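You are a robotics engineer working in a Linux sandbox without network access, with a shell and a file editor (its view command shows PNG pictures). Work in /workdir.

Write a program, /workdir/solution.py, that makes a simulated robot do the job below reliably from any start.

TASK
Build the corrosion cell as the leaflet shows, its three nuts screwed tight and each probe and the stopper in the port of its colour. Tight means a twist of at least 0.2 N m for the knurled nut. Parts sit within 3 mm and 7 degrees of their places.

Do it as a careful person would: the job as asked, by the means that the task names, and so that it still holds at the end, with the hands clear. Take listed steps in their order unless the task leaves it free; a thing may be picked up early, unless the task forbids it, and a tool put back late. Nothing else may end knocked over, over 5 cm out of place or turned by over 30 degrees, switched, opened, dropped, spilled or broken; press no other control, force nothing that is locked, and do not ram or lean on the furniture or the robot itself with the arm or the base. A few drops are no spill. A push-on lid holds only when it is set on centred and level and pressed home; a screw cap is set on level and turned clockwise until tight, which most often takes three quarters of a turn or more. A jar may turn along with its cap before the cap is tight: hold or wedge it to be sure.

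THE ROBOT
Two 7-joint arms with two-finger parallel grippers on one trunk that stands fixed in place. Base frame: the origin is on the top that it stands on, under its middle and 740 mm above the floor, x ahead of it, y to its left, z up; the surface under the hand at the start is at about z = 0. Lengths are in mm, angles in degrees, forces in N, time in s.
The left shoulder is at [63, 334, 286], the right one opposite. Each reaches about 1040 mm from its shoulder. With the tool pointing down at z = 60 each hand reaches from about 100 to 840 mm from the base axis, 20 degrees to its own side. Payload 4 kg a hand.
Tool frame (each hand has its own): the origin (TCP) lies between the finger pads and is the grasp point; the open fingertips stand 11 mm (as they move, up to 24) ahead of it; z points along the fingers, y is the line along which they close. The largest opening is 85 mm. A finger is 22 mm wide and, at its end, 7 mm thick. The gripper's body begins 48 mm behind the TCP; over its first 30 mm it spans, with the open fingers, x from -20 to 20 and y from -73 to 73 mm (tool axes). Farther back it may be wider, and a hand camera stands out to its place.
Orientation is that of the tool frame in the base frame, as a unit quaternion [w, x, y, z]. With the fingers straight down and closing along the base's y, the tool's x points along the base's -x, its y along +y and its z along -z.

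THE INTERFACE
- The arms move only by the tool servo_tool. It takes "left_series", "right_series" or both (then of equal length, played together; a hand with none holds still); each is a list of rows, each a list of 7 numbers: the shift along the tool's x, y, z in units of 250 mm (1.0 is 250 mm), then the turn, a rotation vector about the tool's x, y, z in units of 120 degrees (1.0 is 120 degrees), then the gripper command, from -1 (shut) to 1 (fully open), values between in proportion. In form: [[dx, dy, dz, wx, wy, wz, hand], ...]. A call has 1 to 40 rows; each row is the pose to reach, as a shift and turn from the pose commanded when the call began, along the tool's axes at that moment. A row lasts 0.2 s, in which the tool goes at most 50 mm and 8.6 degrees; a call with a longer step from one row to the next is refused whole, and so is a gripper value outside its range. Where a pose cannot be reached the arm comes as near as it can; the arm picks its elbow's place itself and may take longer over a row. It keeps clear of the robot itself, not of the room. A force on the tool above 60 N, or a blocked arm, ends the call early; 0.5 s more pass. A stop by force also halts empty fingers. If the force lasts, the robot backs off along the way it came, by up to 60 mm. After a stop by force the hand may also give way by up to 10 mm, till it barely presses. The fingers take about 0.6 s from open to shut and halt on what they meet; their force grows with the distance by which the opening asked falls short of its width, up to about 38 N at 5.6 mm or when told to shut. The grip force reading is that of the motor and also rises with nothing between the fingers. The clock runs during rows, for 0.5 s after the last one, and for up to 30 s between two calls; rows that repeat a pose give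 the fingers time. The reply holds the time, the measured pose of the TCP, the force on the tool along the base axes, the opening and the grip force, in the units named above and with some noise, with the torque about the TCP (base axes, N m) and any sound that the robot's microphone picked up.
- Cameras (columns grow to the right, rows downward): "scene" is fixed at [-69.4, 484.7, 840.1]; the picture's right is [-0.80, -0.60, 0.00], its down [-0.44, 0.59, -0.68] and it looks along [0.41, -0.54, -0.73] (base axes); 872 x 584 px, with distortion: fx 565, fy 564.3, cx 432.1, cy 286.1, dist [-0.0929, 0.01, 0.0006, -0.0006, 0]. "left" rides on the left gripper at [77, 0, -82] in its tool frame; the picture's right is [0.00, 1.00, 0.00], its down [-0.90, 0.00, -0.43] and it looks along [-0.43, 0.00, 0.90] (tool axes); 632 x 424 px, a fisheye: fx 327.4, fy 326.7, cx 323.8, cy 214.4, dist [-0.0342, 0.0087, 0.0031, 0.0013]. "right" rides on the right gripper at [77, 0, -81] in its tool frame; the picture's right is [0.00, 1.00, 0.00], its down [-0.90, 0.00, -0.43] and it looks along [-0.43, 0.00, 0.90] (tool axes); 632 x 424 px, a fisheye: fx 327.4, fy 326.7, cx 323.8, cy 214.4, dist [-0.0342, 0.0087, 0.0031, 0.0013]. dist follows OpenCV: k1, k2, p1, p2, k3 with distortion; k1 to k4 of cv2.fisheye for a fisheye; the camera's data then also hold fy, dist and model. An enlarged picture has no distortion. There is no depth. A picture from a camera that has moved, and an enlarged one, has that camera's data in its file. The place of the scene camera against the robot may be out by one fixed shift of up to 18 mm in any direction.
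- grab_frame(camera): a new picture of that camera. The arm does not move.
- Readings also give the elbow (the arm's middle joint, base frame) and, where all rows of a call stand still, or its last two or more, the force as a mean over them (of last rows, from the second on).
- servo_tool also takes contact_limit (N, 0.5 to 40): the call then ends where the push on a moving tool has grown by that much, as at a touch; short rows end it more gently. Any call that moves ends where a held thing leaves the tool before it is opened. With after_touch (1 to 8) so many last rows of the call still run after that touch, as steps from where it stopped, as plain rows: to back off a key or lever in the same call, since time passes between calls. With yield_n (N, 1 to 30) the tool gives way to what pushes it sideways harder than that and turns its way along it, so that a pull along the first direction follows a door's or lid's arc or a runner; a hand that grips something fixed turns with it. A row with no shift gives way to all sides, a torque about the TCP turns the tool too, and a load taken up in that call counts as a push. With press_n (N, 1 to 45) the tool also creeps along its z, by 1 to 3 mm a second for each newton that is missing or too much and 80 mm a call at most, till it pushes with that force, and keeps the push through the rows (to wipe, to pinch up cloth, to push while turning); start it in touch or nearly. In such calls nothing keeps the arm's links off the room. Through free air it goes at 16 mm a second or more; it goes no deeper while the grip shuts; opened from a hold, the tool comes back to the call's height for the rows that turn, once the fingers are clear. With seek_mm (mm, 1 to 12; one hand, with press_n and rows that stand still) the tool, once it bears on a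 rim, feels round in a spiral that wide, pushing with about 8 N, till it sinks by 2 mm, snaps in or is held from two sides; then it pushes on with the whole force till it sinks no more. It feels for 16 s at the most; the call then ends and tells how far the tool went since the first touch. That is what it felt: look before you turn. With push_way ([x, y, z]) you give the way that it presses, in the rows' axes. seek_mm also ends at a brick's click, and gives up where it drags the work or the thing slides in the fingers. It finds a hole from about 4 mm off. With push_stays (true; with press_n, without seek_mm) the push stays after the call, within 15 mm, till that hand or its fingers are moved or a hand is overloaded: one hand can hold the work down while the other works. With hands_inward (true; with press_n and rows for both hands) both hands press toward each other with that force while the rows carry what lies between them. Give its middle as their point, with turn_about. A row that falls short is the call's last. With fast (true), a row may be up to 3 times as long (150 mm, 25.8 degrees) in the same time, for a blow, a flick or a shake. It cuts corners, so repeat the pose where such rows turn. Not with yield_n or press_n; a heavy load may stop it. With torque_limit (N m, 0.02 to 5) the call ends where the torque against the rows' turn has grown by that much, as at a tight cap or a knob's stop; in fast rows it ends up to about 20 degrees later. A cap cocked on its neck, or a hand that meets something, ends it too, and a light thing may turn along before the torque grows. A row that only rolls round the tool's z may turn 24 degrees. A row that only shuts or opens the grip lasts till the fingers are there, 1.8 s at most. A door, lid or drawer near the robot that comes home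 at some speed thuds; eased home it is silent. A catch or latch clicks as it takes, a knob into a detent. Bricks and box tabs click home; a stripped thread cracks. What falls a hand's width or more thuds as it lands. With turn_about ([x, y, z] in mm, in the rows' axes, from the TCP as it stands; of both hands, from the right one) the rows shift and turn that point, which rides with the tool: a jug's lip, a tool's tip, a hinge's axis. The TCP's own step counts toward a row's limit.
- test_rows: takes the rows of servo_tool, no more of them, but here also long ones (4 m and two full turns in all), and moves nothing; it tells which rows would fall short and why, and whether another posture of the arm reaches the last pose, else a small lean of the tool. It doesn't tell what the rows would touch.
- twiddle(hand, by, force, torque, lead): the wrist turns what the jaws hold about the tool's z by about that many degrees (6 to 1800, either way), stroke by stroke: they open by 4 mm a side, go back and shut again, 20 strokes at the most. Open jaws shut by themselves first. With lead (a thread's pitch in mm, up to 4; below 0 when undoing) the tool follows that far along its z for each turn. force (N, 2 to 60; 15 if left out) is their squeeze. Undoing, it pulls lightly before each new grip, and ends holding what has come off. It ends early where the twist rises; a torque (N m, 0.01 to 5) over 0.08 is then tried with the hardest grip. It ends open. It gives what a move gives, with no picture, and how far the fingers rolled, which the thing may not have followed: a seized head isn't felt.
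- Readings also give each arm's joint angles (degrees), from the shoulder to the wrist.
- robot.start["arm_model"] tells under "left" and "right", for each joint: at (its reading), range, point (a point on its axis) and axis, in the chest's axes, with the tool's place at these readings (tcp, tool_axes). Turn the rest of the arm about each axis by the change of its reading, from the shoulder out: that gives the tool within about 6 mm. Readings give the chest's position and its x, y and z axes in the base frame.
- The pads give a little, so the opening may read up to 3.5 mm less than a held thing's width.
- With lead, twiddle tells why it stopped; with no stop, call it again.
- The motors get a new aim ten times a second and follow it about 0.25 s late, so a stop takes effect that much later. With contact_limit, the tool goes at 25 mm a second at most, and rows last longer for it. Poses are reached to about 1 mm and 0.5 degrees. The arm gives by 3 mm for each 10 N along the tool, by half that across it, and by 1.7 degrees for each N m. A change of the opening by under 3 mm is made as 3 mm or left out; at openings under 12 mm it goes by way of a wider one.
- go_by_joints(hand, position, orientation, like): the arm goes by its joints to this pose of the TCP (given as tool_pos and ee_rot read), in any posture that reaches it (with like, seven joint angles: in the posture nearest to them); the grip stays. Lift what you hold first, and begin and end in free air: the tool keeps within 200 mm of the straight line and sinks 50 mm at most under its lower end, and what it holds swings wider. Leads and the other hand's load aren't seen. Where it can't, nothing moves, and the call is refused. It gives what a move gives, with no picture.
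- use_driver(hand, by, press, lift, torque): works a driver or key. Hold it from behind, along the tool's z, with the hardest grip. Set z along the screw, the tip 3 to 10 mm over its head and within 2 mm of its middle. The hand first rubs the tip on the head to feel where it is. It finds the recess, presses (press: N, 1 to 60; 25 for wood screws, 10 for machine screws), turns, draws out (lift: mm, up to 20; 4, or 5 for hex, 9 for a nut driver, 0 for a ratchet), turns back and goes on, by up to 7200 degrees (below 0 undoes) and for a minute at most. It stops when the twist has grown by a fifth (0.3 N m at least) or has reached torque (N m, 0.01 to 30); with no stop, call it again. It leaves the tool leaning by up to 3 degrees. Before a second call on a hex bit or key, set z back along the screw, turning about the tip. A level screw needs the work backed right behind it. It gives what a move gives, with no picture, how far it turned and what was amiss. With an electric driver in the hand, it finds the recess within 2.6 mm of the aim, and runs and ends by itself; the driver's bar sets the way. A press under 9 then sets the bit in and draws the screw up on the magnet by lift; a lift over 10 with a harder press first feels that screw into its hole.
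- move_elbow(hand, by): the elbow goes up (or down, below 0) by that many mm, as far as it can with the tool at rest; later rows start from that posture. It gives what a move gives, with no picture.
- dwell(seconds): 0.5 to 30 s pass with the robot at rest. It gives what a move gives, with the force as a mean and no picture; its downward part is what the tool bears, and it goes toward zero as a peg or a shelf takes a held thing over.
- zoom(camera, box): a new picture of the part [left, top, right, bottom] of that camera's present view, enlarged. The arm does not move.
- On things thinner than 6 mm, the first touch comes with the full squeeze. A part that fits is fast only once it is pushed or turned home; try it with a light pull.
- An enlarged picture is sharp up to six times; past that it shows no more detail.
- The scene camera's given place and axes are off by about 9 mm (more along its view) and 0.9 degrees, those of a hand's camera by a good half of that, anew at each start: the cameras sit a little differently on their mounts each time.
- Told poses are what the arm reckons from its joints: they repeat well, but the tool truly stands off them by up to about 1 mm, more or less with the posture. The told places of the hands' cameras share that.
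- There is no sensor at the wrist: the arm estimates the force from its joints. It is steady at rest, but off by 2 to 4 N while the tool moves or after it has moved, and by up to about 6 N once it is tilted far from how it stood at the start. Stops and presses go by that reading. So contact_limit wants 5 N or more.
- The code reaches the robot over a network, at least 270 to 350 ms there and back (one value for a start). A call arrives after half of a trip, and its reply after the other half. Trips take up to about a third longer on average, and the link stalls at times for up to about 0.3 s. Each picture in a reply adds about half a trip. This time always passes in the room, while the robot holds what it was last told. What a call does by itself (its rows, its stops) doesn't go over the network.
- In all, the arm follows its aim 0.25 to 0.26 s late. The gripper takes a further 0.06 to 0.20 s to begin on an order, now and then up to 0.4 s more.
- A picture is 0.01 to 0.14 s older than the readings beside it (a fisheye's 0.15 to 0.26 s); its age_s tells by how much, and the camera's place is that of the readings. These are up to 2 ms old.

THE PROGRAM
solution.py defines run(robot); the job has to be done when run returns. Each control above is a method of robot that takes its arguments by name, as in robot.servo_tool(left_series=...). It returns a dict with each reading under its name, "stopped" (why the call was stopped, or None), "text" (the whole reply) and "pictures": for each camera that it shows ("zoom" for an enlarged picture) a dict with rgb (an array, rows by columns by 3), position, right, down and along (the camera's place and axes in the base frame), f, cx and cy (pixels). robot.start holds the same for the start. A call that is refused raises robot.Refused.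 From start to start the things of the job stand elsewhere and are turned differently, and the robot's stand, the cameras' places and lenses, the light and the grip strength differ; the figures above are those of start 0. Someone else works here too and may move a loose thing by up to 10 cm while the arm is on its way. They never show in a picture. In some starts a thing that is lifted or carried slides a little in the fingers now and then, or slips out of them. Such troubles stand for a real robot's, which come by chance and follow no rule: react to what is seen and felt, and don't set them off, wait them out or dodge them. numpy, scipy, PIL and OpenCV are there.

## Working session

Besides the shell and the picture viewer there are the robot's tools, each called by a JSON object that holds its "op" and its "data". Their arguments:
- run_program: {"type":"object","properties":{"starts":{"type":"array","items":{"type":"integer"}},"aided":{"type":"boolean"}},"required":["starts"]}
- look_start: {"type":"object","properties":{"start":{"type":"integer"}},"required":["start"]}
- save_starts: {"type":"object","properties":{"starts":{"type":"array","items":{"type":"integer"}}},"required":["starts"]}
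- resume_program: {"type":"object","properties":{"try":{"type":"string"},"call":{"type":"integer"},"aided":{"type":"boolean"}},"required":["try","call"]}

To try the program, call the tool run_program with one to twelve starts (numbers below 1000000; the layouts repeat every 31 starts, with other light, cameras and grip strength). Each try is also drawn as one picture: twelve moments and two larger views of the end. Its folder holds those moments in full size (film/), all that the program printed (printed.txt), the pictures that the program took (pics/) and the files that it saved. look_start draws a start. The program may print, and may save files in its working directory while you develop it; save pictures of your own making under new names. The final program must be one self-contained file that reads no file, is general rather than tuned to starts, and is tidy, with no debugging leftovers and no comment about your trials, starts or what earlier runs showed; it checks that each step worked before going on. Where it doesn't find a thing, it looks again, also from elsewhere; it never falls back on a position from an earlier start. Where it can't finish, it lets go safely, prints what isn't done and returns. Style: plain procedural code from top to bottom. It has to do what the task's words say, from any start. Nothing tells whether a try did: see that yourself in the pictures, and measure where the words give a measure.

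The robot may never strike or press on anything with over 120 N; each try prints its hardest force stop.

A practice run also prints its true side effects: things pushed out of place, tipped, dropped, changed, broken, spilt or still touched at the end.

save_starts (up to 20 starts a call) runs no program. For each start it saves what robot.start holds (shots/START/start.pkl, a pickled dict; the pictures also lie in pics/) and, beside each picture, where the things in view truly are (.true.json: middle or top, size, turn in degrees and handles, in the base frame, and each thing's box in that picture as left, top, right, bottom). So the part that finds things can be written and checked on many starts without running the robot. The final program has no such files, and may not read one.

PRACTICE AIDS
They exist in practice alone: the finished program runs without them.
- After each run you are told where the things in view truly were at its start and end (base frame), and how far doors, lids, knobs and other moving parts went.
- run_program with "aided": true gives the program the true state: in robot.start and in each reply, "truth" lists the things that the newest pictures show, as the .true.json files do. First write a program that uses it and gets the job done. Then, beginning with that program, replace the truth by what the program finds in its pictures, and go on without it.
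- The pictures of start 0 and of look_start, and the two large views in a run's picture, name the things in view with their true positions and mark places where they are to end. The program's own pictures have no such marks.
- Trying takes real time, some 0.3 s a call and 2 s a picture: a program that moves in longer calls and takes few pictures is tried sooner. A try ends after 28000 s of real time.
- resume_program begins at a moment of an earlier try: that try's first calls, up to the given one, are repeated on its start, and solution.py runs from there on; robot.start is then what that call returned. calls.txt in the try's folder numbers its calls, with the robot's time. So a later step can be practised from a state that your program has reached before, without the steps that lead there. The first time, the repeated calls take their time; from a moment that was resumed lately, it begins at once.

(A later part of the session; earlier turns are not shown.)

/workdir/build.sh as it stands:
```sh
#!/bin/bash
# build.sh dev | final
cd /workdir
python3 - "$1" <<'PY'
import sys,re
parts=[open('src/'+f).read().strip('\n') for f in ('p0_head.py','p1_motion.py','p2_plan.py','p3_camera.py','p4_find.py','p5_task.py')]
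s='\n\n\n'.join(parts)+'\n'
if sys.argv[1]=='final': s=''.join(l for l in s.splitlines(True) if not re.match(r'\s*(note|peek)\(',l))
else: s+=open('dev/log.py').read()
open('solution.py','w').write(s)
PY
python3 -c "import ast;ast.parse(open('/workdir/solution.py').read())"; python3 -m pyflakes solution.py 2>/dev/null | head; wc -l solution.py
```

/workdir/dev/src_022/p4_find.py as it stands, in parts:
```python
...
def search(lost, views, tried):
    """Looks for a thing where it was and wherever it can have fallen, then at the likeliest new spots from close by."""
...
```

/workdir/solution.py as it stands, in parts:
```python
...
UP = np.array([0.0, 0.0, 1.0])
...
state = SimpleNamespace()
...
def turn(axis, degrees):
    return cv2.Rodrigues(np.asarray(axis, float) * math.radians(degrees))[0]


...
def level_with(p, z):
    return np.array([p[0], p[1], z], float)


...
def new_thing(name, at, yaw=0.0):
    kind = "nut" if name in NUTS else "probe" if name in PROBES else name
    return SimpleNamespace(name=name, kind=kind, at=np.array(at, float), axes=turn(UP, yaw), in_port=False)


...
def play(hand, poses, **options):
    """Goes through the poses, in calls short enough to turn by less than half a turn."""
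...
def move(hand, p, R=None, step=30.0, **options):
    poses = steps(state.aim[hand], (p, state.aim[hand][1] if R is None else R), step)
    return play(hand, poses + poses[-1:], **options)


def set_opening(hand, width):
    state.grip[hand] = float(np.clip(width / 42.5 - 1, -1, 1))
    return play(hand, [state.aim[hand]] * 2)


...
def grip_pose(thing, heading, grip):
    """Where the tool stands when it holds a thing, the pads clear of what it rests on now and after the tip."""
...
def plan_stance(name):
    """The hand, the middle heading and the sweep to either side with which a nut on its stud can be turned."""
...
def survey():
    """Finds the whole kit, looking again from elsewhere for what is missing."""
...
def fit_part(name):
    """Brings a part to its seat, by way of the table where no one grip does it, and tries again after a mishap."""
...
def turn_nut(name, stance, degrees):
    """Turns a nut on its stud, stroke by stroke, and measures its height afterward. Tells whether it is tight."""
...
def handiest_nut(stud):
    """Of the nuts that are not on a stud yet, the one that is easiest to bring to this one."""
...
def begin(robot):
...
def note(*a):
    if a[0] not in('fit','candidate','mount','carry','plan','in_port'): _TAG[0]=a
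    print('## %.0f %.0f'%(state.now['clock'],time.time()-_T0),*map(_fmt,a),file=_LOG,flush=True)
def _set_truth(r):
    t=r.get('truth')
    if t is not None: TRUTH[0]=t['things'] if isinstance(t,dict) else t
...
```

{"op": "run_program", "data": {"starts": [668,696,666,690,625,699,685,664,669,159], "aided": true}}

```text
start 668: the program ran to its end; ended at 1893 s after 809 calls; force stops 0; side effects: none; picture: runs/025_start668/film.png
truly, at the start (base frame, mm): cell base middle [308.0, 95.0, 61.0], turned -99.0 degrees; polished sample disc middle [227.0, 461.0, 7.0], turned -123.0 degrees; masking cap middle [353.0, 458.0, 6.0], turned -111.0 degrees; cell tube middle [225.0, 312.0, 40.0], turned 12.0 degrees; cell lid middle [504.0, 349.0, 15.0], turned 10.0 degrees; graphite electrode middle [328.0, -91.0, 84.0], turned -162.0 degrees; graphite electrode middle [310.0, -202.0, 84.0], turned -162.0 degrees; gas tube middle [294.0, -155.0, 82.0], turned -162.0 degrees; temperature probe middle [359.0, -186.0, 88.0], turned -162.0 degrees; port stopper middle [279.0, -107.0, 105.0], turned -162.0 degrees; reference electrode middle [344.0, -139.0, 72.0], turned -162.0 degrees; knurled nut middle [125.0, 42.0, 8.0], turned -130.0 degrees; knurled nut middle [342.0, -342.0, 8.0], turned 9.0 degrees; knurled nut middle [157.0, -88.0, 8.0], turned 13.0 degrees; electrode holder middle [319.0, -147.0, 50.0], turned -72.0 degrees; leaflet middle [587.0, -74.0, 133.0], turned -84.0 degrees
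truly, at the end (base frame, mm): cell base middle [308.0, 95.0, 61.0], turned -99.0 degrees; polished sample disc middle [307.0, 95.0, 21.0], turned 126.0 degrees; masking cap middle [307.0, 96.0, 25.0], turned 168.0 degrees; cell tube middle [308.0, 96.0, 54.0], turned 22.0 degrees; cell lid middle [316.0, 94.0, 109.0], turned -99.0 degrees; graphite electrode middle [324.0, 128.0, 87.0], turned -102.0 degrees; graphite electrode middle [313.0, 60.0, 87.0], turned -142.0 degrees; gas tube middle [343.0, 90.0, 86.0], turned -113.0 degrees; temperature probe middle [282.0, 121.0, 91.0], turned 178.0 degrees; port stopper middle [276.0, 79.0, 109.0], turned 157.0 degrees; reference electrode middle [308.0, 95.0, 95.0], turned -172.0 degrees; knurled nut middle [274.0, 35.0, 112.0], turned -164.0 degrees; knurled nut middle [294.0, 163.0, 112.0], turned 70.0 degrees; knurled nut middle [376.0, 85.0, 112.0], turned -12.0 degrees; steel coupon middle [309.0, -665.0, 116.0], turned -89.0 degrees; steel coupon middle [370.0, -664.0, 116.0], turned -91.0 degrees

start 696: the program ran to its end; ended at 1971 s after 840 calls; force stops 0; side effects: none; picture: runs/025_start696/film.png
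truly, at the start (base frame, mm): cell base middle [277.0, -112.0, 61.0], turned 7.0 degrees; polished sample disc middle [120.0, 202.0, 7.0], turned 41.0 degrees; masking cap middle [199.0, 203.0, 6.0], turned -114.0 degrees; cell tube middle [124.0, 74.0, 40.0], turned 7.0 degrees; cell lid middle [373.0, 123.0, 15.0], turned -104.0 degrees; graphite electrode middle [363.0, -347.0, 84.0], turned 180.0 degrees; graphite electrode middle [311.0, -447.0, 84.0], turned 180.0 degrees; gas tube middle [311.0, -397.0, 82.0], turned 180.0 degrees; temperature probe middle [363.0, -447.0, 88.0], turned 180.0 degrees; port stopper middle [311.0, -347.0, 105.0], turned 180.0 degrees; reference electrode middle [363.0, -397.0, 72.0], turned 180.0 degrees; knurled nut middle [446.0, -398.0, 8.0], turned 94.0 degrees; knurled nut middle [214.0, -360.0, 8.0], turned -14.0 degrees; knurled nut middle [141.0, -214.0, 8.0], turned 68.0 degrees; leaflet middle [612.0, -223.0, 133.0], turned -91.0 degrees; electrode holder middle [337.0, -397.0, 50.0], turned -90.0 degrees
truly, at the end (base frame, mm): cell base middle [277.0, -112.0, 61.0], turned 7.0 degrees; masking cap middle [276.0, -112.0, 25.0], turned -144.0 degrees; cell tube middle [277.0, -112.0, 54.0], turned -43.0 degrees; cell lid middle [276.0, -104.0, 109.0], turned 7.0 degrees; graphite electrode middle [310.0, -97.0, 87.0], turned -170.0 degrees; graphite electrode middle [242.0, -105.0, 87.0], turned -121.0 degrees; gas tube middle [272.0, -76.0, 86.0], turned -69.0 degrees; temperature probe middle [259.0, -143.0, 91.0], turned -121.0 degrees; port stopper middle [301.0, -139.0, 109.0], turned -130.0 degrees; reference electrode middle [277.0, -112.0, 95.0], turned -81.0 degrees; knurled nut middle [269.0, -44.0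, 112.0], turned 96.0 degrees; knurled nut middle [344.0, -128.0, 112.0], turned -4.0 degrees; knurled nut middle [215.0, -143.0, 112.0], turned -21.0 degrees; electrode holder middle [337.0, -397.0, 50.0], turned -90.0 degrees; steel coupon middle [308.0, -865.0, 116.0], turned -89.0 degrees; steel coupon middle [370.0, -864.0, 116.0], turned -91.0 degrees

start 666: the program ran to its end; ended at 1923 s after 773 calls; force stops 0; side effects: none; picture: runs/025_start666/film.png
truly, at the start (base frame, mm): cell base middle [212.0, 30.0, 61.0], turned 15.0 degrees; polished sample disc middle [328.0, 368.0, 7.0], turned -52.0 degrees; masking cap middle [130.0, 427.0, 6.0], turned 159.0 degrees; cell tube middle [202.0, 233.0, 40.0], turned 163.0 degrees; cell lid middle [505.0, 274.0, 15.0], turned 97.0 degrees; graphite electrode middle [224.0, -181.0, 84.0], turned -156.0 degrees; graphite electrode middle [217.0, -293.0, 84.0], turned -156.0 degrees; gas tube middle [196.0, -248.0, 82.0], turned -156.0 degrees; temperature probe middle [264.0, -272.0, 88.0], turned -156.0 degrees; port stopper middle [176.0, -202.0, 105.0], turned -156.0 degrees; reference electrode middle [244.0, -227.0, 72.0], turned -156.0 degrees; knurled nut middle [355.0, 15.0, 8.0], turned 91.0 degrees; knurled nut middle [433.0, -77.0, 8.0], turned 65.0 degrees; knurled nut middle [341.0, -271.0, 8.0], turned -62.0 degrees; leaflet middle [581.0, -95.0, 133.0], turned -92.0 degrees; electrode holder middle [220.0, -237.0, 50.0], turned -66.0 degrees
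truly, at the end (base frame, mm): cell base middle [212.0, 30.0, 61.0], turned 15.0 degrees; cell tube middle [212.0, 30.0, 54.0], turned 113.0 degrees; cell lid middle [210.0, 38.0, 109.0], turned 14.0 degrees; graphite electrode middle [243.0, 49.0, 87.0], turned -16.0 degrees; graphite electrode middle [176.0, 32.0, 87.0], turned -46.0 degrees; gas tube middle [203.0, 64.0, 86.0], turned 144.0 degrees; temperature probe middle [198.0, -4.0, 91.0], turned 134.0 degrees; port stopper middle [240.0, 7.0, 109.0], turned -116.0 degrees; reference electrode middle [212.0, 30.0, 95.0], turned -106.0 degrees; knurled nut middle [155.0, -9.0, 112.0], turned 117.0 degrees; knurled nut middle [194.0, 97.0, 112.0], turned 13.0 degrees; knurled nut middle [280.0, 23.0, 112.0], turned -29.0 degrees; steel coupon middle [309.0, -715.0, 116.0], turned -89.0 degrees; steel coupon middle [370.0, -714.0, 116.0], turned -91.0 degrees; steel coupon middle [249.0, -714.0, 116.0], turned -89.0 degrees; steel coupon middle [309.0, -799.0, 116.0], turned -90.0 degrees

start 690: the program ran to its end; ended at 1623 s after 678 calls; force stops 0; side effects: none; picture: runs/025_start690/film.png
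truly, at the start (base frame, mm): cell base middle [298.0, -13.0, 61.0], turned -85.0 degrees; polished sample disc middle [199.0, 343.0, 7.0], turned -21.0 degrees; masking cap middle [366.0, 256.0, 6.0], turned 76.0 degrees; cell tube middle [209.0, 208.0, 40.0], turned -41.0 degrees; cell lid middle [499.0, 289.0, 15.0], turned 99.0 degrees; graphite electrode middle [392.0, -163.0, 84.0], turned 176.0 degrees; graphite electrode middle [334.0, -260.0, 84.0], turned 176.0 degrees; gas tube middle [337.0, -210.0, 82.0], turned 176.0 degrees; temperature probe middle [386.0, -263.0, 88.0], turned 176.0 degrees; port stopper middle [340.0, -160.0, 105.0], turned 176.0 degrees; reference electrode middle [389.0, -213.0, 72.0], turned 176.0 degrees; knurled nut middle [154.0, -18.0, 8.0], turned 23.0 degrees; knurled nut middle [426.0, -77.0, 8.0], turned 91.0 degrees; knurled nut middle [315.0, -373.0, 8.0], turned -13.0 degrees; electrode holder middle [363.0, -212.0, 50.0], turned -94.0 degrees; leaflet middle [567.0, -136.0, 133.0], turned -93.0 degrees
truly, at the end (base frame, mm): cell base middle [298.0, -13.0, 61.0], turned -85.0 degrees; masking cap middle [297.0, -13.0, 25.0], turned 36.0 degrees; cell tube middle [298.0, -13.0, 54.0], turned -70.0 degrees; cell lid middle [306.0, -12.0, 109.0], turned -85.0 degrees; graphite electrode middle [306.0, 23.0, 87.0], turned -84.0 degrees; graphite electrode middle [312.0, -45.0, 87.0], turned -124.0 degrees; gas tube middle [334.0, -9.0, 86.0], turned -173.0 degrees; temperature probe middle [267.0, 6.0, 91.0], turned -34.0 degrees; port stopper middle [271.0, -36.0, 109.0], turned 166.0 degrees; reference electrode middle [298.0, -12.0, 95.0], turned -174.0 degrees; knurled nut middle [367.0, -7.0, 112.0],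 turned 64.0 degrees; knurled nut middle [280.0, -80.0, 112.0], turned 165.0 degrees; knurled nut middle [269.0, 50.0, 112.0], turned 82.0 degrees; steel coupon middle [309.0, -765.0, 116.0], turned -89.0 degrees; steel coupon middle [370.0, -764.0, 116.0], turned -91.0 degrees; steel coupon middle [249.0, -764.0, 116.0], turned -89.0 degrees

start 625: the program ran to its end; ended at 1810 s after 735 calls; force stops 0; side effects: none; picture: runs/025_start625/film.png
truly, at the start (base frame, mm): cell base middle [296.0, 93.0, 61.0], turned -89.0 degrees; polished sample disc middle [362.0, 513.0, 7.0], turned 15.0 degrees; masking cap middle [242.0, 495.0, 6.0], turned 146.0 degrees; cell tube middle [43.0, 150.0, 40.0], turned 179.0 degrees; cell lid middle [505.0, 346.0, 15.0], turned 108.0 degrees; graphite electrode middle [344.0, -56.0, 84.0], turned -177.0 degrees; graphite electrode middle [297.0, -158.0, 84.0], turned -177.0 degrees; gas tube middle [295.0, -108.0, 82.0], turned -177.0 degrees; temperature probe middle [349.0, -156.0, 88.0], turned -177.0 degrees; port stopper middle [292.0, -58.0, 105.0], turned -177.0 degrees; reference electrode middle [347.0, -106.0, 72.0], turned -177.0 degrees; knurled nut middle [219.0, -221.0, 8.0], turned 27.0 degrees; knurled nut middle [442.0, 38.0, 8.0], turned 91.0 degrees; knurled nut middle [194.0, -58.0, 8.0], turned -141.0 degrees; electrode holder middle [321.0, -107.0, 50.0], turned -87.0 degrees; leaflet middle [595.0, -74.0, 133.0], turned -87.0 degrees
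truly, at the end (base frame, mm): cell base middle [297.0, 93.0, 61.0], turned -90.0 degrees; masking cap middle [296.0, 92.0, 25.0], turned 85.0 degrees; cell tube middle [296.0, 93.0, 54.0], turned 160.0 degrees; cell lid middle [306.0, 93.0, 109.0], turned -90.0 degrees; graphite electrode middle [308.0, 128.0, 87.0], turned -98.0 degrees; graphite electrode middle [308.0, 59.0, 87.0], turned -137.0 degrees; gas tube middle [333.0, 93.0, 86.0], turned -118.0 degrees; temperature probe middle [268.0, 114.0, 91.0], turned -177.0 degrees; port stopper middle [269.0, 72.0, 109.0], turned 163.0 degrees; reference electrode middle [297.0, 94.0, 95.0], turned -167.0 degrees; knurled nut middle [274.0, 28.0, 112.0], turned 78.0 degrees; knurled nut middle [366.0, 93.0, 112.0], turned 50.0 degrees; knurled nut middle [273.0, 157.0, 112.0], turned -48.0 degrees; steel coupon middle [309.0, -665.0, 116.0], turned -89.0 degrees; steel coupon middle [370.0, -664.0, 116.0], turned -91.0 degrees; steel coupon middle [249.0, -664.0, 116.0], turned -89.0 degrees

start 699: the program ran to its end; ended at 1763 s after 734 calls; force stops 0; side effects: none; picture: runs/025_start699/film.png
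truly, at the start (base frame, mm): cell base middle [308.0, 95.0, 61.0], turned -99.0 degrees; polished sample disc middle [227.0, 461.0, 7.0], turned -123.0 degrees; masking cap middle [354.0, 458.0, 6.0], turned -111.0 degrees; cell tube middle [225.0, 312.0, 40.0], turned 12.0 degrees; cell lid middle [504.0, 349.0, 15.0], turned 10.0 degrees; graphite electrode middle [328.0, -91.0, 84.0], turned -162.0 degrees; graphite electrode middle [310.0, -202.0, 84.0], turned -162.0 degrees; gas tube middle [294.0, -155.0, 82.0], turned -162.0 degrees; temperature probe middle [359.0, -187.0, 88.0], turned -162.0 degrees; port stopper middle [279.0, -107.0, 105.0], turned -162.0 degrees; reference electrode middle [344.0, -139.0, 72.0], turned -162.0 degrees; knurled nut middle [125.0, 42.0, 8.0], turned -130.0 degrees; knurled nut middle [342.0, -342.0, 8.0], turned 9.0 degrees; knurled nut middle [157.0, -88.0, 8.0], turned 13.0 degrees; electrode holder middle [319.0, -147.0, 50.0], turned -72.0 degrees; leaflet middle [587.0, -75.0, 133.0], turned -84.0 degrees
truly, at the end (base frame, mm): cell base middle [308.0, 95.0, 61.0], turned -99.0 degrees; masking cap middle [307.0, 95.0, 25.0], turned 168.0 degrees; cell tube middle [308.0, 95.0, 54.0], turned 22.0 degrees; cell lid middle [316.0, 94.0, 109.0], turned -99.0 degrees; graphite electrode middle [314.0, 60.0, 87.0], turned -102.0 degrees; graphite electrode middle [324.0, 128.0, 87.0], turned -142.0 degrees; gas tube middle [343.0, 90.0, 86.0], turned -115.0 degrees; temperature probe middle [282.0, 120.0, 91.0], turned 178.0 degrees; port stopper middle [276.0, 80.0, 109.0], turned 157.0 degrees; reference electrode middle [308.0, 95.0, 95.0], turned -172.0 degrees; knurled nut middle [275.0, 35.0, 112.0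], turned -163.0 degrees; knurled nut middle [294.0, 163.0, 112.0], turned 65.0 degrees; knurled nut middle [376.0, 84.0, 112.0], turned -21.0 degrees; steel coupon middle [309.0, -665.0, 116.0], turned -89.0 degrees; steel coupon middle [370.0, -664.0, 116.0], turned -91.0 degrees; steel coupon middle [249.0, -664.0, 116.0], turned -89.0 degrees

start 685: the program ran to its end; ended at 1918 s after 826 calls; force stops 0; side effects: none; picture: runs/025_start685/film.png
truly, at the start (base frame, mm): cell base middle [295.0, -236.0, 61.0], turned -72.0 degrees; polished sample disc middle [261.0, 158.0, 7.0], turned 77.0 degrees; masking cap middle [358.0, 117.0, 6.0], turned 12.0 degrees; cell tube middle [152.0, -1.0, 40.0], turned -7.0 degrees; cell lid middle [536.0, 61.0, 15.0], turned -54.0 degrees; graphite electrode middle [303.0, -404.0, 84.0], turned -170.0 degrees; graphite electrode middle [270.0, -512.0, 84.0], turned -170.0 degrees; gas tube middle [261.0, -463.0, 82.0], turned -170.0 degrees; temperature probe middle [321.0, -503.0, 88.0], turned -170.0 degrees; port stopper middle [252.0, -413.0, 105.0], turned -170.0 degrees; reference electrode middle [312.0, -453.0, 72.0], turned -170.0 degrees; knurled nut middle [98.0, -463.0, 8.0], turned 102.0 degrees; knurled nut middle [440.0, -338.0, 8.0], turned 79.0 degrees; knurled nut middle [93.0, -220.0, 8.0], turned -69.0 degrees; electrode holder middle [286.0, -458.0, 50.0], turned -80.0 degrees; leaflet middle [601.0, -324.0, 133.0], turned -90.0 degrees
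truly, at the end (base frame, mm): cell base middle [295.0, -236.0, 61.0], turned -72.0 degrees; masking cap middle [295.0, -236.0, 25.0], turned 12.0 degrees; cell tube middle [295.0, -236.0, 54.0], turned -57.0 degrees; cell lid middle [303.0, -233.0, 109.0], turned -71.0 degrees; graphite electrode middle [317.0, -265.0, 87.0], turned 110.0 degrees; graphite electrode middle [295.0, -199.0, 87.0], turned -20.0 degrees; gas tube middle [330.0, -224.0, 86.0], turned -117.0 degrees; temperature probe middle [261.0, -225.0, 91.0], turned -179.0 degrees; port stopper middle [275.0, -264.0, 109.0], turned -70.0 degrees; reference electrode middle [295.0, -236.0, 95.0], turned -110.0 degrees; knurled nut middle [293.0, -305.0, 112.0], turned 172.0 degrees; knurled nut middle [361.0, -214.0, 112.0], turned 155.0 degrees; knurled nut middle [252.0, -182.0, 112.0], turned 178.0 degrees; electrode holder middle [286.0, -458.0, 50.0], turned -80.0 degrees

start 664: the program ran to its end; ended at 1802 s after 742 calls; force stops 0; side effects: none; picture: runs/025_start664/film.png
truly, at the start (base frame, mm): cell base middle [376.0, 10.0, 61.0], turned 75.0 degrees; polished sample disc middle [264.0, 240.0, 7.0], turned 172.0 degrees; masking cap middle [200.0, 117.0, 6.0], turned 88.0 degrees; cell tube middle [248.0, 343.0, 40.0], turned -99.0 degrees; cell lid middle [466.0, 302.0, 15.0], turned 118.0 degrees; graphite electrode middle [421.0, -161.0, 84.0], turned 169.0 degrees; graphite electrode middle [351.0, -249.0, 84.0], turned 169.0 degrees; gas tube middle [361.0, -200.0, 82.0], turned 169.0 degrees; temperature probe middle [402.0, -259.0, 88.0], turned 169.0 degrees; port stopper middle [370.0, -151.0, 105.0], turned 169.0 degrees; reference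 electrode middle [412.0, -210.0, 72.0], turned 169.0 degrees; knurled nut middle [226.0, 27.0, 8.0], turned 10.0 degrees; knurled nut middle [89.0, -218.0, 8.0], turned -157.0 degrees; knurled nut middle [370.0, -380.0, 8.0], turned -13.0 degrees; electrode holder middle [386.0, -205.0, 50.0], turned -101.0 degrees; leaflet middle [602.0, -98.0, 133.0], turned -90.0 degrees
truly, at the end (base frame, mm): cell base middle [376.0, 11.0, 61.0], turned 74.0 degrees; masking cap middle [376.0, 10.0, 25.0], turned 128.0 degrees; cell tube middle [377.0, 11.0, 54.0], turned -30.0 degrees; cell lid middle [368.0, 13.0, 109.0], turned 74.0 degrees; graphite electrode middle [375.0, 47.0, 87.0], turned -121.0 degrees; graphite electrode middle [356.0, -19.0, 87.0], turned -152.0 degrees; gas tube middle [342.0, 20.0, 86.0], turned -151.0 degrees; temperature probe middle [399.0, -18.0, 91.0], turned -61.0 degrees; port stopper middle [410.0, 23.0, 109.0], turned 140.0 degrees; reference electrode middle [376.0, 11.0, 95.0], turned -171.0 degrees; knurled nut middle [381.0, -58.0, 112.0], turned -110.0 degrees; knurled nut middle [416.0, 67.0, 112.0], turned 132.0 degrees; knurled nut middle [310.0, 29.0, 112.0], turned 61.0 degrees; steel coupon middle [309.0, -715.0, 116.0], turned -89.0 degrees; steel coupon middle [370.0, -714.0, 116.0], turned -91.0 degrees; steel coupon middle [249.0, -714.0, 116.0], turned -89.0 degrees

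start 669: the program ran to its end; ended at 1977 s after 819 calls; force stops 0; side effects: none; picture: runs/025_start669/film.png
truly, at the start (base frame, mm): cell base middle [338.0, -136.0, 61.0], turned 137.0 degrees; polished sample disc middle [115.0, -37.0, 7.0], turned 118.0 degrees; masking cap middle [-55.0, -71.0, 6.0], turned -42.0 degrees; cell tube middle [61.0, -143.0, 40.0], turned 113.0 degrees; cell lid middle [194.0, 108.0, 15.0], turned 79.0 degrees; graphite electrode middle [472.0, -254.0, 84.0], turned -144.0 degrees; graphite electrode middle [488.0, -365.0, 84.0], turned -144.0 degrees; gas tube middle [459.0, -325.0, 82.0], turned -144.0 degrees; temperature probe middle [530.0, -335.0, 88.0], turned -144.0 degrees; port stopper middle [430.0, -284.0, 105.0], turned -144.0 degrees; reference electrode middle [501.0, -295.0, 72.0], turned -144.0 degrees; knurled nut middle [426.0, -451.0, 8.0], turned -132.0 degrees; knurled nut middle [242.0, -264.0, 8.0], turned -40.0 degrees; knurled nut middle [517.0, -203.0, 8.0], turned -51.0 degrees; leaflet middle [586.0, -40.0, 133.0], turned -47.0 degrees; electrode holder middle [480.0, -310.0, 50.0], turned -54.0 degrees
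truly, at the end (base frame, mm): cell base middle [338.0, -136.0, 61.0], turned 137.0 degrees; masking cap middle [339.0, -136.0, 25.0], turned 135.0 degrees; cell tube middle [338.0, -137.0, 54.0], turned 123.0 degrees; cell lid middle [332.0, -142.0, 109.0], turned 137.0 degrees; graphite electrode middle [305.0, -121.0, 87.0], turned 135.0 degrees; graphite electrode middle [356.0, -168.0, 87.0], turned -175.0 degrees; gas tube middle [314.0, -162.0, 86.0], turned -94.0 degrees; temperature probe middle [374.0, -129.0, 91.0], turned -154.0 degrees; port stopper middle [342.0, -100.0, 109.0], turned -4.0 degrees; reference electrode middle [338.0, -136.0, 95.0], turned -105.0 degrees; knurled nut middle [401.0, -163.0, 112.0], turned -122.0 degrees; knurled nut middle [291.0, -187.0, 112.0], turned -60.0 degrees; knurled nut middle [307.0, -75.0, 112.0], turned -67.0 degrees

start 159: the program ran to its end; ended at 1929 s after 771 calls; force stops 0; side effects: none; picture: runs/025_start159/film.png
truly, at the start (base frame, mm): cell base middle [310.0, -98.0, 61.0], turned 94.0 degrees; polished sample disc middle [139.0, -64.0, 7.0], turned -139.0 degrees; masking cap middle [292.0, 318.0, 6.0], turned 82.0 degrees; cell tube middle [154.0, 168.0, 40.0], turned 79.0 degrees; cell lid middle [437.0, 105.0, 15.0], turned -3.0 degrees; graphite electrode middle [274.0, -287.0, 84.0], turned -165.0 degrees; graphite electrode middle [250.0, -397.0, 84.0], turned -165.0 degrees; gas tube middle [237.0, -348.0, 82.0], turned -165.0 degrees; temperature probe middle [300.0, -383.0, 88.0], turned -165.0 degrees; port stopper middle [224.0, -300.0, 105.0], turned -165.0 degrees; reference electrode middle [287.0, -335.0, 72.0], turned -165.0 degrees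; knurled nut middle [414.0, -345.0, 8.0], turned -17.0 degrees; knurled nut middle [98.0, -197.0, 8.0], turned -44.0 degrees; knurled nut middle [154.0, -356.0, 8.0], turned -30.0 degrees; leaflet middle [583.0, -252.0, 133.0], turned -92.0 degrees; electrode holder middle [262.0, -342.0, 50.0], turned -75.0 degrees
truly, at the end (base frame, mm): cell base middle [311.0, -98.0, 61.0], turned 94.0 degrees; masking cap middle [312.0, -98.0, 25.0], turned 142.0 degrees; cell tube middle [311.0, -97.0, 54.0], turned 90.0 degrees; cell lid middle [303.0, -99.0, 109.0], turned 94.0 degrees; graphite electrode middle [302.0, -133.0, 87.0], turned 94.0 degrees; graphite electrode middle [298.0, -64.0, 87.0], turned -54.0 degrees; gas tube middle [276.0, -101.0, 86.0], turned -85.0 degrees; temperature probe middle [342.0, -117.0, 91.0], turned 155.0 degrees; port stopper middle [338.0, -75.0, 109.0], turned -175.0 degrees; reference electrode middle [312.0, -98.0, 95.0], turned -95.0 degrees; knurled nut middle [242.0, -103.0, 112.0], turned -60.0 degrees; knurled nut middle [339.0, -161.0, 112.0], turned -171.0 degrees; knurled nut middle [329.0, -31.0, 112.0], turned 160.0 degrees; electrode holder middle [262.0, -342.0, 50.0], turned -75.0 degrees; steel coupon middle [309.0, -865.0, 116.0], turned -89.0 degrees; steel coupon middle [370.0, -864.0, 116.0], turned -91.0 degrees
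```

```bash
cd /workdir; python3 dev/sum.py $(ls runs | grep ^025_) | cut -c1-900; grep -A3 "after cap" runs/025_start666/log.txt | cut -c1-160
```

```text
025_start159 grip 43.6 | 307:touch cap [0.6, 0.2, 1.57] 483:touch first nut [-0.76, -0.26, 9.8] SEEK 594:jump(nut@turned [-0.1, 0.1, 3.0] 0.75) T3.0 659:touch third nut [0.24, 0.59, 10.82] SEEK F1.7 845:touch second nut [0.5, -0.47, -1.6] 880:low(nut@take0 0.04) 882:find_again second nut 1010:touch second nut [-0.5, -0.31, 8.6] SEEK F2.1 T2.0 T1.6 T2.1 T2.5 T1.5 T1.5 T2.3 T1.7 T1.5 1658:jump(lid@over [0.0, -2.5, 0.1] 0.84) 1731:find_again port stopper 

025_start625 grip 29.7 | 217:low(disc@take0 0.08) 220:find_again disc 446:touch cap [-0.09, 0.01, 1.53] 629:touch third nut [-0.9, -0.04, 8.79] SEEK F0.5 F0.9 F2.0 T0.3 T1.1 F1.5 T0.3 T1.3 T2.7 T0.4 T0.9 T2.6 

025_start664 grip 33.0 | 479:touch third nut [-0.42, -0.46, 9.47] SEEK F1.9 F2.5 870:touch second nut [0.1, 0.33, 10.16] SEEK F2.3 T0.9 T1.1 T1.6 T0.9 F2.4 T1.8 F1.6 T1.2 T1.9 F1.6 T1.0 

025_start666 grip 27.6 | 356:touch cap [0.39, 0.03, 1.56] 520:touch first nut [-0.12, 0.24, 10.06] SEEK T1.5 T2.5 826:touch second nut [-0.48, -0.25, 9.46] SEEK T2.0 T1.0 T1.9 T1.8 F1.4 T2.4 T1.9 F1.3 T2.1 F1.8 F1.0 F1.6 T1.5 T1.7 1675:low(probe@over 0.27) 

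025_start668 grip 21.8 | 429:SLIP(lifted lid at [505.9, 341.1, 211.7]) 436:find_again lid F1.7 754:jump(lid@over [2.2, 1.7, 0.2] 0.88) T2.0 960:touch third nut [-0.29, -0.17, 9.91] SEEK 974:touch third nut [0.71, -0.64, -2.26] T1.1 T0.5 T1.7 T1.7 T0.4 T1.2 T1.5 F1.4 T1.4 T1.4 F1.4 T0.5 

025_start669 grip 22.5 | 329:low(cap@take0 0.13) 332:find_again cap 332:REFUSED go_by_joints left position=[-132.01 -126.20 330.00] it found no way there; nothing moved 332:REFUSED go_by_joints left position=[-132.01 -126.20 330.00] it found no way there; nothing moved 332:REFUSED go_by_joints left position=[-132.01 -126.20 330.00] it found no way there; nothing moved 332:REFUSED go_by_joints left position=[-132.01 -126.20 330.00] it found no way there; nothing moved 355:REFUSED go_by_joints left position=[-145.33 -100.35 330.00] it found no way there; nothing moved 355:REFUSED go_by_joints left position=[-145.33 -100.35 330.00] it found no way there; nothing moved 355:REFUSED go_by_joints left position=[-145.33 -100.35 330.00] it found no way there; nothing moved 355:REFUSED go_by_joints left position=[-145.33 -100.35 330.00] it found no way there; nothing moved 384:REFUSED go_by_joints

025_start685 grip 25.7 | 428:SLIP(gripped first nut at [439.9, -337.6, 137.5]) 432:find_again first nut 559:touch first nut [0.09, -0.56, 1.66] 664:touch first nut [-0.57, -0.75, 9.18] SEEK F0.2 884:touch second nut [-0.14, 0.07, 9.84] SEEK F2.0 F0.5 F-0.3 T1.5 F0.1 T0.7 T1.9 T1.0 T0.9 T1.4 T1.0 

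025_start690 grip 39.7 | T0.1 F1.1 814:touch second nut [-0.58, 0.94, 8.71] SEEK F1.3 T1.7 T1.5 T0.5 T1.5 T1.6 T-0.2 T-0.2 T1.7 T-0.1 

025_start696 grip 33.6 | 399:SLIP(lifted lid at [366.0, 126.1, 213.1]) 405:find_again lid 533:SLIP(lifted lid at [366.1, 123.8, 209.8]) 535:find_again lid 738:touch third nut [1.08, 0.35, 9.76] SEEK 745:touch third nut [-0.79, -1.02, -2.55] F2.2 T1.5 1147:touch first nut [0.11, 0.57, 9.14] SEEK 1259:jump(nut@turned [-0.0, 0.2, 2.7] 0.82) F2.9 F1.8 T1.2 T1.5 T1.9 T1.1 T1.5 T2.0 T1.0 F3.0 T1.6 

025_start699 grip 26.6 | F0.2 683:touch third nut [-0.31, 0.67, 10.66] SEEK F1.6 907:touch second nut [-0.28, -0.13, 9.42] SEEK F0.3 T1.3 T0.8 T1.1 T1.3 T0.7 T1.5 T1.1 T0.6 T1.5 1740:jump(probe@enter [0.2, -0.1, -3.2] 0.53) 1749:touch gas tube [0.12, -0.42, 2.96] 

base@after:0.86/0.96 base@enter:0.70/0.94 base@over:0.83/0.94 base@study:0.83/0.91 cap@after:0.65/0.84 cap@enter:0.67/0.89 cap@lifted:0.65/0.73 cap@over:0.65/0.82 cap@take0:0.13/0.94 cap@take45:0.88/0.94 disc@after:0.61/0.74 disc@enter:0.66/0.75 disc@lifted:0.62/0.89 disc@over:0.62/0.77 disc@take0:0.08/0.80 disc@take45:0.63/0.82 in_port:0.42/1.00 lid@after:0.70/0.95 lid@enter:0.73/0.92 lid@lifted:0.90/0.92 lid@over:0.76/0.92 lid@stand:0.86/0.96 lid@take0:0.93/0.98 lid@take45:0.88/0.99 lid@touch:0.76/0.94 lid@turned:0.84/0.95 nut@after:0.67/0.82 nut@enter:0.70/0.86 nut@lifted:0.69/0.88 nut@over:0.71/0.86 nut@stand:0.64/0.77 nut@take0:0.04/0.82 nut@take45:0.73/0.92 nut@touch:0.77/0.91 nut@turned:0.60/0.76 probe@enter:0.41/0.67 probe@lifted:0.44/0.67 probe@over:0.27/0.65 probe@take0:0.68/0.77 probe@take45:0.74/0.92 probe@touch:0.61/0.61 tube@after:0.49/0.57 tube@enter:0.47/0.62 tube@lifted:
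## 306 448 after cap
   truth 35 [([390.0, 139.0, 6.0], 39.0, 0, [0.0, 12.0])]
   view 35
## 307 451 fit cap [390.27, 139.86, 0.0] [0.08, 0.13, 0.0] -120.25 0.00 0.99
--
## 359 499 after cap
   truth 41 [([212.0, 29.0, 25.0], 39.0, 0, [19.0, 31.0])]
   view 41
## 361 501 fit base [212.03, 29.64, -0.27] [-0.05, 0.28, -0.17] 14.49 0.00 0.97
```

```bash
cd /workdir && grep -A22 "stand first nut" runs/025_start668/log.txt | tail -50 | cut -c1-230 | head -60; cat dev/log.py | cut -c1-260 | head -40
```

```text
   574 servo l [293.5, 161.8, 193.2] F [2.1, 1.7, 2.9] Tz -0.09 w 39.9 0.1 j [33, 7, -3, 123, 0, 50, 4]  
## 1415 1873 stand second nut
   truth 110 [([294.0, 163.0, 112.0], 71.0, 0, [104.0, 120.0])]
--
## 1488 1941 stand first nut
   truth 114 [([376.0, 85.0, 112.0], -12.0, 0, [104.0, 120.0])]
   view 114
## 1490 1943 fit lid [307.95, 94.99, 94.59] [-0.55, -0.91, 0.31] -98.94 0.00 0.93
## 1490 1943 fit first nut [376.23, 83.99, 106.0] [0.61, -0.35, 0.0] 10.09 0.00 0.74
   607 servo l [375.8, 84.3, 133.0] F [0.0, 1.3, 2.4] Tz 0.04 w 39.9 0.0 j [36, 25, -3, 110, 1, 45, 1] {'contact_limit': 12} 
   608 servo l [375.3, 85.2, 134.0] F [-7.3, 2.7, 3.8] Tz 0.19 w 26.9 21.0 j [-4, 44, -68, 109, 48, 61, 47]  
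   609 servo l [375.6, 85.5, 133.5] F [-5.9, 3.8, 3.7] Tz 0.05 w 26.9 21.0 j [-4, 44, -68, 109, 48, 61, 47]  
   610 servo l [375.5, 85.0, 133.3] F [-5.1, 5.0, 4.9] Tz 0.25 w 26.9 20.3 j [-4, 44, -68, 109, 48, 61, 46]  
   611 servo l [375.3, 84.0, 131.4] F [-3.9, 1.4, 3.1] Tz 0.16 w 26.9 21.2 j [19, 28, -26, 110, 17, 46, 16]  
   612 servo l [375.3, 84.8, 131.2] F [-3.3, 0.8, 2.9] Tz 0.14 w 26.9 21.1 j [8, 32, -42, 109, 28, 49, 65] {'torque_limit': 0.2} 
   613 servo l [376.2, 84.6, 131.1] F [-0.3, 1.1, 1.9] Tz -0.05 w 39.9 0.1 j [8, 32, -42, 109, 28, 49, 65]  
   614 servo l [375.8, 84.3, 191.5] F [-0.7, -0.4, 1.1] Tz 0.11 w 39.9 0.0 j [5, 27, -46, 104, 22, 58, 70]  
## 1527 1996 turned first nut False
   truth 115 [([376.0, 85.0, 112.0], -12.0, 0, [104.0, 120.0])]
   view 115
## 1528 1998 fit lid [306.54, 95.2, 94.45] [-1.41, 0.21, -0.14] -98.98 0.00 0.99
## 1528 1998 fit first nut [374.32, 84.51, 105.86] [0.12, 0.0, 1.41] 10.05 0.00 0.83
## 1528 1998 gains first nut False 1.41
   617 servo l [375.8, 84.2, 191.3] F [-0.4, -0.4, 1.2] Tz 0.1 w 39.9 0.0 j [5, 27, -46, 104, 22, 58, 70]  
   618 servo l [375.8, 83.9, 330.2] F [1.4, 1.1, 4.1] Tz 0.0 w 39.9 0.1 j [2, 19, -50, 87, 15, 82, 77]  
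   619 go_by l [374.3, 84.3, 329.8] F [0.2, 0.1, 2.8] Tz -0.11 w 39.9 0.1 j [37, 12, -1, 88, 0, 79, 2]  
   620 servo l [373.8, 85.0, 192.3] F [0.0, 1.6, 2.3] Tz 0.04 w 39.9 0.1 j [36, 20, -2, 106, 1, 55, 2]  
## 1538 2002 stand first nut
   truth 116 [([376.0, 85.0, 112.0], -12.0, 0, [104.0, 120.0])]
   view 116
## 1540 2004 fit lid [307.93, 95.08, 94.71] [1.38, -0.13, 0.26] -98.92 0.00 0.93
## 1540 2004 fit first nut [376.19, 84.03, 106.11] [0.6, -0.43, 0.0] 10.11 0.00 0.76
   623 servo l [375.7, 84.2, 133.1] F [0.6, 0.4, 3.1] Tz -0.06 w 39.9 0.0 j [36, 25, -2, 110, 1, 45, 1] {'contact_limit': 12} 
   624 servo l [375.6, 85.3, 134.2] F [-5.6, 3.8, 3.4] Tz 0.15 w 26.9 20.6 j [-5, 44, -68, 109, 48, 61, 47]  
   625 servo l [375.5, 85.0, 133.7] F [-5.6, 4.1, 4.9] Tz 0.1 w 26.9 21.2 j [-5, 45, -68, 109, 48, 61, 46]  
   626 servo l [375.3, 84.8, 133.4] F [-5.9, 3.5, 5.1] Tz 0.14 w 26.9 20.6 j [-4, 45, -68, 109, 48, 61, 47]  
   627 servo l [375.7, 83.0, 131.9] F [-2.0, -0.1, 3.6] Tz -0.1 w 26.9 21.0 j [19, 28, -26, 109, 16, 46, 16]  
   628 servo l [375.4, 83.4, 132.0] F [-0.5, 0.1, 2.3] Tz -0.16 w 26.5 20.7 j [17, 29, -28, 109, 18, 46, 23] {'torque_limit': 0.2} ['stopped in row 5 (left hand): the torque grew by the amount asked; the commanded pose is now the 
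   629 servo l [375.4, 83.4, 131.9] F [0.6, -0.2, 2.1] Tz 0.01 w 39.9 0.1 j [17, 29, -28, 109, 18, 46, 23]  
   630 servo l [375.0, 84.0, 192.1] F [-0.4, 0.8, 2.3] Tz -0.1 w 39.9 0.0 j [15, 23, -31, 104, 14, 56, 27]  
## 1574 2051 turned first nut True
   truth 117 [([376.0, 85.0, 112.0], -12.0, 0, [104.0, 120.0])]
   view 117
## 1575 2052 fit lid [307.41, 94.81, 94.7] [-0.52, -0.27, -0.01] -98.98 0.00 0.92
## 1575 2052 fit first nut [375.38, 84.13, 105.23] [0.31, 0.02, 0.53] 10.05 0.00 0.75
## 1575 2052 gains first nut True 0.53
## 1575 2052 plan reference electrode {lean=0 tip=0.00 side=1 width=16.80 play=20.00 makeshift=False hand=left take=-30.00 leave=-40.00 goal={name=reference electrode kind=probe at=[307.41, 94.81, 124.7] axes=[[-0.15, 0.99, 0.0], 
   633 servo l [375.0, 83.9, 191.9] F [-0.1, 0.9, 2.3] Tz -0.1 w 36.8 0.2 j [15, 23, -31, 104, 14, 56, 27]  
   634 servo l [374.3, 83.3, 330.5] F [0.1, -1.0, 1.2] Tz -0.03 w 36.8 0.0 j [13, 15, -33, 87, 8, 80, 32]  
   635 go_by l [344.3, -139.8, 329.4] F [0.9, 2.1, 3.3] Tz -0.14 w 36.8 0.0 j [58, 34, -1, 55, 0, 91, -29]  


import pickle, time, traceback
TRUTH=[None]; _LOG=open('log.txt','w'); _META=[]; _TAG=[('start',)]; _T0=time.time()
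def _fmt(x):
    if isinstance(x,SimpleNamespace): return '{'+' '.join(f'{k}={_fmt(v)}' for k,v in vars(x).items())+'}'
    if isinstance(x,(float,np.floating)): return '%.2f'%x
    if isinstance(x,dict): return ' '.join(f'{k}={_fmt(v)}' for k,v in x.items())
    if isinstance(x,list): return '['+' '.join(map(_fmt,x))+']'
    if isinstance(x,np.ndarray): return str(x.round(2).tolist())
    return str(x)
def note(*a):
    if a[0] not in('fit','candidate','mount','carry','plan','in_port'): _TAG[0]=a
    print('## %.0f %.0f'%(state.now['clock'],time.time()-_T0),*map(_fmt,a),file=_LOG,flush=True)
def _set_truth(r):
    t=r.get('truth')
    if t is not None: TRUTH[0]=t['things'] if isinstance(t,dict) else t
_ask=ask; _N=[0]
def ask(method,**k):
    h=k.get('hand') or k.get('camera') or ('left' if 'left_series' in k else 'right' if 'right_series' in k else None)
    opts={a:b for a,b in k.items() if a not in('left_series','right_series','hand','like','orientation')}
    try: r=_ask(method,**k)
    except state.robot.Refused as e:
        print('   REFUSED',method,h,_fmt(opts)[:200],str(e)[:300],file=_LOG,flush=True); raise
    _N[0]+=1
    extra=[l[:260] for l in r['text'].split('\n') if l and not l.startswith(('left_','right_','chest','clock','truth','left joints','right joints'))]
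    if method=='grab_frame':
        _set_truth(r)
        tag=_TAG[0]; nm=tag[1] if len(tag)>1 and isinstance(tag[1],str) else ''
        if TRUTH[0] and nm in state.things:
            th=state.things[nm]; key={'probe':nm.replace('first ','').replace('second ',''),'base':'cell base'}.get(th.kind,th.kind)
            c=[t for t in TRUTH[0] if t['name'].endswith(key) and (th.kind=='probe' or t['name']!='gas tube')]
            c.sort(key=lambda t:np.linalg.norm(np.array(t['centre'])-tool_pose(h)[0]))
            print('   truth',len(_META),[(t['centre'],t['yaw'],t['tilt'],t['foot_top_z']) for t in c[:1]],file=_LOG,flush=True)
    elif method=='test_rows':
        if 'every row' not in r['text']: print('  ',_N[0],'test_rows',r['text'][:400],file=_LOG,flush=True)
    elif method not in('dwell','zoom') and h:
        print('  ',_N[0],method[:5],h[0],r[h+'_tool_pos'],'F',r[h+'_wrist_force'],'Tz',r[h+'_torque'][2],'w',r[h+'_width'],r[h+'_grasp_force'],'j',[round(v) for v in r[h+'_joint angles']],{a:b for a,b in opts.items() if a!='position'} or '',extra or '',file=_L
    return r
_make_view=make_view
```

```bash
cd /workdir && cat > dev/t_torque.py <<'EOF'
import glob,re,numpy as np
out=[]
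for d in sorted(glob.glob('/workdir/runs/0[12][0-9]_start*')):
    if d.split('/')[-1][:3] not in('018','019','021','025','026','027','028'): continue
    eps=[]; ep=None
    try: L=open(d+'/log.txt').readlines()
    except: continue
    for l in L:
        if re.match(r'## \S+ \S+ stand ',l): ep=dict(name=l.split()[4],T=[],G=[]); eps.append(ep)
        elif re.match(r'## \S+ \S+ turned ',l): ep['res']='True' in l; ep=None
        elif ep is not None and ' servo ' in l and 'limit' not in l:
            m=re.search(r'Tz (\S+) w (\S+) (\S+)',l)
            if float(m[2])<30: ep['T'].append(float(m[1])); ep['G'].append(float(m[3]))
    if len(eps)<12: continue
    free=[t for e in eps[:3] for t in e['T'][:-3]]; seated=[t for e in eps[6:] for t in e['T'][:-1]]; g=np.mean([g for e in eps for g in e['G']])
    out.append((g,np.mean(free),np.mean(seated),np.std(seated)/np.sqrt(len(seated)),np.mean([e['res'] for e in eps[:3]]),np.mean([e['res'] for e in eps[6:]]),d.split('/')[-1]))
for o in sorted(out): print('%.0f free %.2f seated %.2f diff %.2f +-%.2f  ratio %.4f  T free %.1f seated %.1f %s'%(o[0],o[1],o[2],o[2]-o[1],o[3],(o[2]-o[1])/o[0],*o[4:]))
EOF
python3 dev/t_torque.py
```

```text
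20 free -0.10 seated 0.00 diff 0.10 +-0.03  ratio 0.0052  T free 0.3 seated 0.8 018_start75
21 free -0.08 seated 0.10 diff 0.18 +-0.02  ratio 0.0084  T free 0.7 seated 0.8 025_start668
22 free -0.05 seated 0.05 diff 0.10 +-0.02  ratio 0.0048  T free 0.3 seated 1.0 025_start669
22 free 0.09 seated 0.21 diff 0.13 +-0.03  ratio 0.0057  T free 1.0 seated 0.8 019_start99
22 free 0.03 seated 0.07 diff 0.04 +-0.02  ratio 0.0019  T free 0.0 seated 0.7 021_start168
23 free -0.09 seated 0.03 diff 0.12 +-0.01  ratio 0.0053  T free 0.0 seated 1.0 018_start73
23 free 0.13 seated 0.20 diff 0.07 +-0.04  ratio 0.0031  T free 0.3 seated 1.0 019_start94
24 free 0.25 seated 0.25 diff 0.00 +-0.03  ratio 0.0002  T free 0.0 seated 0.9 018_start79
25 free 0.05 seated 0.21 diff 0.16 +-0.04  ratio 0.0064  T free 0.0 seated 1.0 025_start685
25 free 0.04 seated 0.14 diff 0.10 +-0.04  ratio 0.0040  T free 0.0 seated 0.9 021_start173
26 free -0.00 seated 0.16 diff 0.16 +-0.04  ratio 0.0062  T free 0.0 seated 1.0 025_start699
27 free 0.06 seated 0.17 diff 0.11 +-0.04  ratio 0.0042  T free 0.3 seated 1.0 021_start165
27 free -0.00 seated 0.06 diff 0.07 +-0.03  ratio 0.0025  T free 0.3 seated 1.0 021_start160
27 free -0.11 seated 0.08 diff 0.19 +-0.01  ratio 0.0071  T free 1.0 seated 0.5 025_start666
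27 free 0.14 seated 0.24 diff 0.10 +-0.03  ratio 0.0039  T free 0.3 seated 0.8 018_start81
28 free 0.02 seated 0.22 diff 0.20 +-0.02  ratio 0.0071  T free 0.7 seated 0.8 019_start105
29 free 0.01 seated -0.01 diff -0.03 +-0.02  ratio -0.0009  T free 0.0 seated 1.0 025_start625
29 free 0.09 seated 0.20 diff 0.11 +-0.01  ratio 0.0038  T free 0.0 seated 0.9 019_start100
29 free 0.05 seated 0.23 diff 0.17 +-0.02  ratio 0.0060  T free 0.0 seated 0.8 021_start163
32 free -0.13 seated 0.02 diff 0.16 +-0.03  ratio 0.0049  T free 0.0 seated 0.6 025_start664
32 free -0.02 seated 0.19 diff 0.21 +-0.01  ratio 0.0065  T free 0.0 seated 0.6 018_start70
33 free 0.19 seated 0.26 diff 0.07 +-0.02  ratio 0.0022  T free 0.3 seated 0.9 025_start696
34 free -0.04 seated 0.08 diff 0.12 +-0.02  ratio 0.0035  T free 0.3 seated 1.0 021_start166
34 free 0.14 seated 0.18 diff 0.03 +-0.04  ratio 0.0009  T free 0.3 seated 1.0 018_start78
34 free 0.14 seated 0.30 diff 0.16 +-0.03  ratio 0.0048  T free 0.3 seated 1.0 021_start174
36 free 0.06 seated 0.32 diff 0.27 +-0.03  ratio 0.0074  T free 0.3 seated 1.0 021_start172
37 free -0.00 seated 0.21 diff 0.21 +-0.02  ratio 0.0057  T free 0.3 seated 1.0 018_start67
37 free 0.07 seated 0.26 diff 0.19 +-0.02  ratio 0.0051  T free 0.0 seated 0.8 018_start72
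38 free -0.09 seated 0.09 diff 0.18 +-0.02  ratio 0.0047  T free 0.0 seated 1.0 019_start107
38 free -0.05 seated 0.06 diff 0.11 +-0.05  ratio 0.0030  T free 0.7 seated 1.0 021_start171
38 free 0.06 seated 0.31 diff 0.25 +-0.05  ratio 0.0067  T free 0.3 seated 1.0 019_start96
38 free 0.03 seated 0.20 diff 0.18 +-0.03  ratio 0.0047  T free 0.0 seated 1.0 018_start71
39 free 0.02 seated 0.22 diff 0.20 +-0.02  ratio 0.0051  T free 0.3 seated 1.0 025_start690
40 free 0.03 seated 0.29 diff 0.26 +-0.03  ratio 0.0064  T free 0.0 seated 1.0 019_start93
41 free -0.20 seated 0.13 diff 0.33 +-0.02  ratio 0.0081  T free 0.3 seated 1.0 019_start95
42 free 0.11 seated 0.40 diff 0.29 +-0.03  ratio 0.0070  T free 0.0 seated 1.0 021_start161
43 free 0.06 seated 0.34 diff 0.27 +-0.05  ratio 0.0064  T free 0.3 seated 1.0 025_start159
43 free -0.08 seated 0.12 diff 0.20 +-0.02  ratio 0.0047  T free 0.7 seated 1.0 019_start97
44 free 0.04 seated 0.23 diff 0.18 +-0.04  ratio 0.0042  T free 0.3 seated 1.0 021_start164
44 free 0.01 seated 0.26 diff 0.24 +-0.04  ratio 0.0055  T free 0.0 seated 1.0 019_start108
```

```bash
cd /workdir && cat > dev/exp_torque.py <<'EOF'

def _stair(trial,start,step,n):
    L=start; seq=[]
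    for k in range(n):
        hit=trial(L); seq.append((round(L,3),hit)); L=max(step,L+(step if hit else -step)*(2 if k<4 else 1))
    return np.mean([l for l,h in seq[5:]]),' '.join('%g%s'%(l,'+' if h else '-') for l,h in seq)
def run(robot):
    _set_truth(robot.start); begin(robot)
    try:
        survey(); fit_part('tube'); fit_part('lid')
        name=handiest_nut(90.0); state.studs[name]=90.0; fit_part(name); st=plan_stance(name); hand=st.hand
        turn_nut(name,st,360*7); note('seated',name)
        nut=state.things[name]; p,R=grip_pose(nut,st.heading,st); p[2]=grip_pose(new_thing(name,level_with(nut.at,state.things['lid'].at[2]+10)),st.heading,st)[0][2]
        move(hand,p+60*UP,R); move(hand,p,R,contact_limit=12)
        def trial(L,grip,rate):
            set_opening(hand,38); move(hand,p,R@turn(UP,-25)); set_opening(hand,0 if grip else 34)
            p1,R1=state.aim[hand]
            return bool(play(hand,[(p1,R1@turn(UP,a)) for a in np.arange(rate,51,rate)],torque_limit=L)['stopped'])
        for grip in (1,0):
            m,s=_stair(lambda L:trial(L,grip,2.5),0.3 if grip else 0.15,0.03,18); print('grip' if grip else 'air','%.3f'%m,s,state.now[hand+'_grasp_force'])
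        for grip in (1,0):
            T=[]
            for k in range(8):
                set_opening(hand,38); move(hand,p,R@turn(UP,-25+3*k)); set_opening(hand,0 if grip else 34); p1,R1=state.aim[hand]
                r=play(hand,[(p1,R1@turn(UP,a)) for a in np.arange(2,21,2)]); T.append(r[hand+'_torque'][2])
            print('after',grip,T,'%.3f'%np.mean(T))
        def push(L,grip):
            set_opening(hand,38); move(hand,p+9*UP,R); set_opening(hand,0 if grip else 34); p1,R1=state.aim[hand]
            r=play(hand,[(p1-d*UP,R1) for d in np.arange(2,(15 if grip else 9),2)],contact_limit=L); note('push',L,r[hand+'_wrist_force'],r[hand+'_tool_pos'][2]-p[2])
            return bool(r['stopped'])
        m,s=_stair(lambda L:push(L,1),14,1.5,14); print('push %.1f'%m,s)
        set_opening(hand,40); move(hand,p+60*UP,R)
    except Exception:
        traceback.print_exc(file=_LOG); _LOG.flush(); print('CRASH')
    note('end')
EOF
./build.sh dev; cat dev/exp_torque.py >> solution.py
```

```text
1886 solution.py
```

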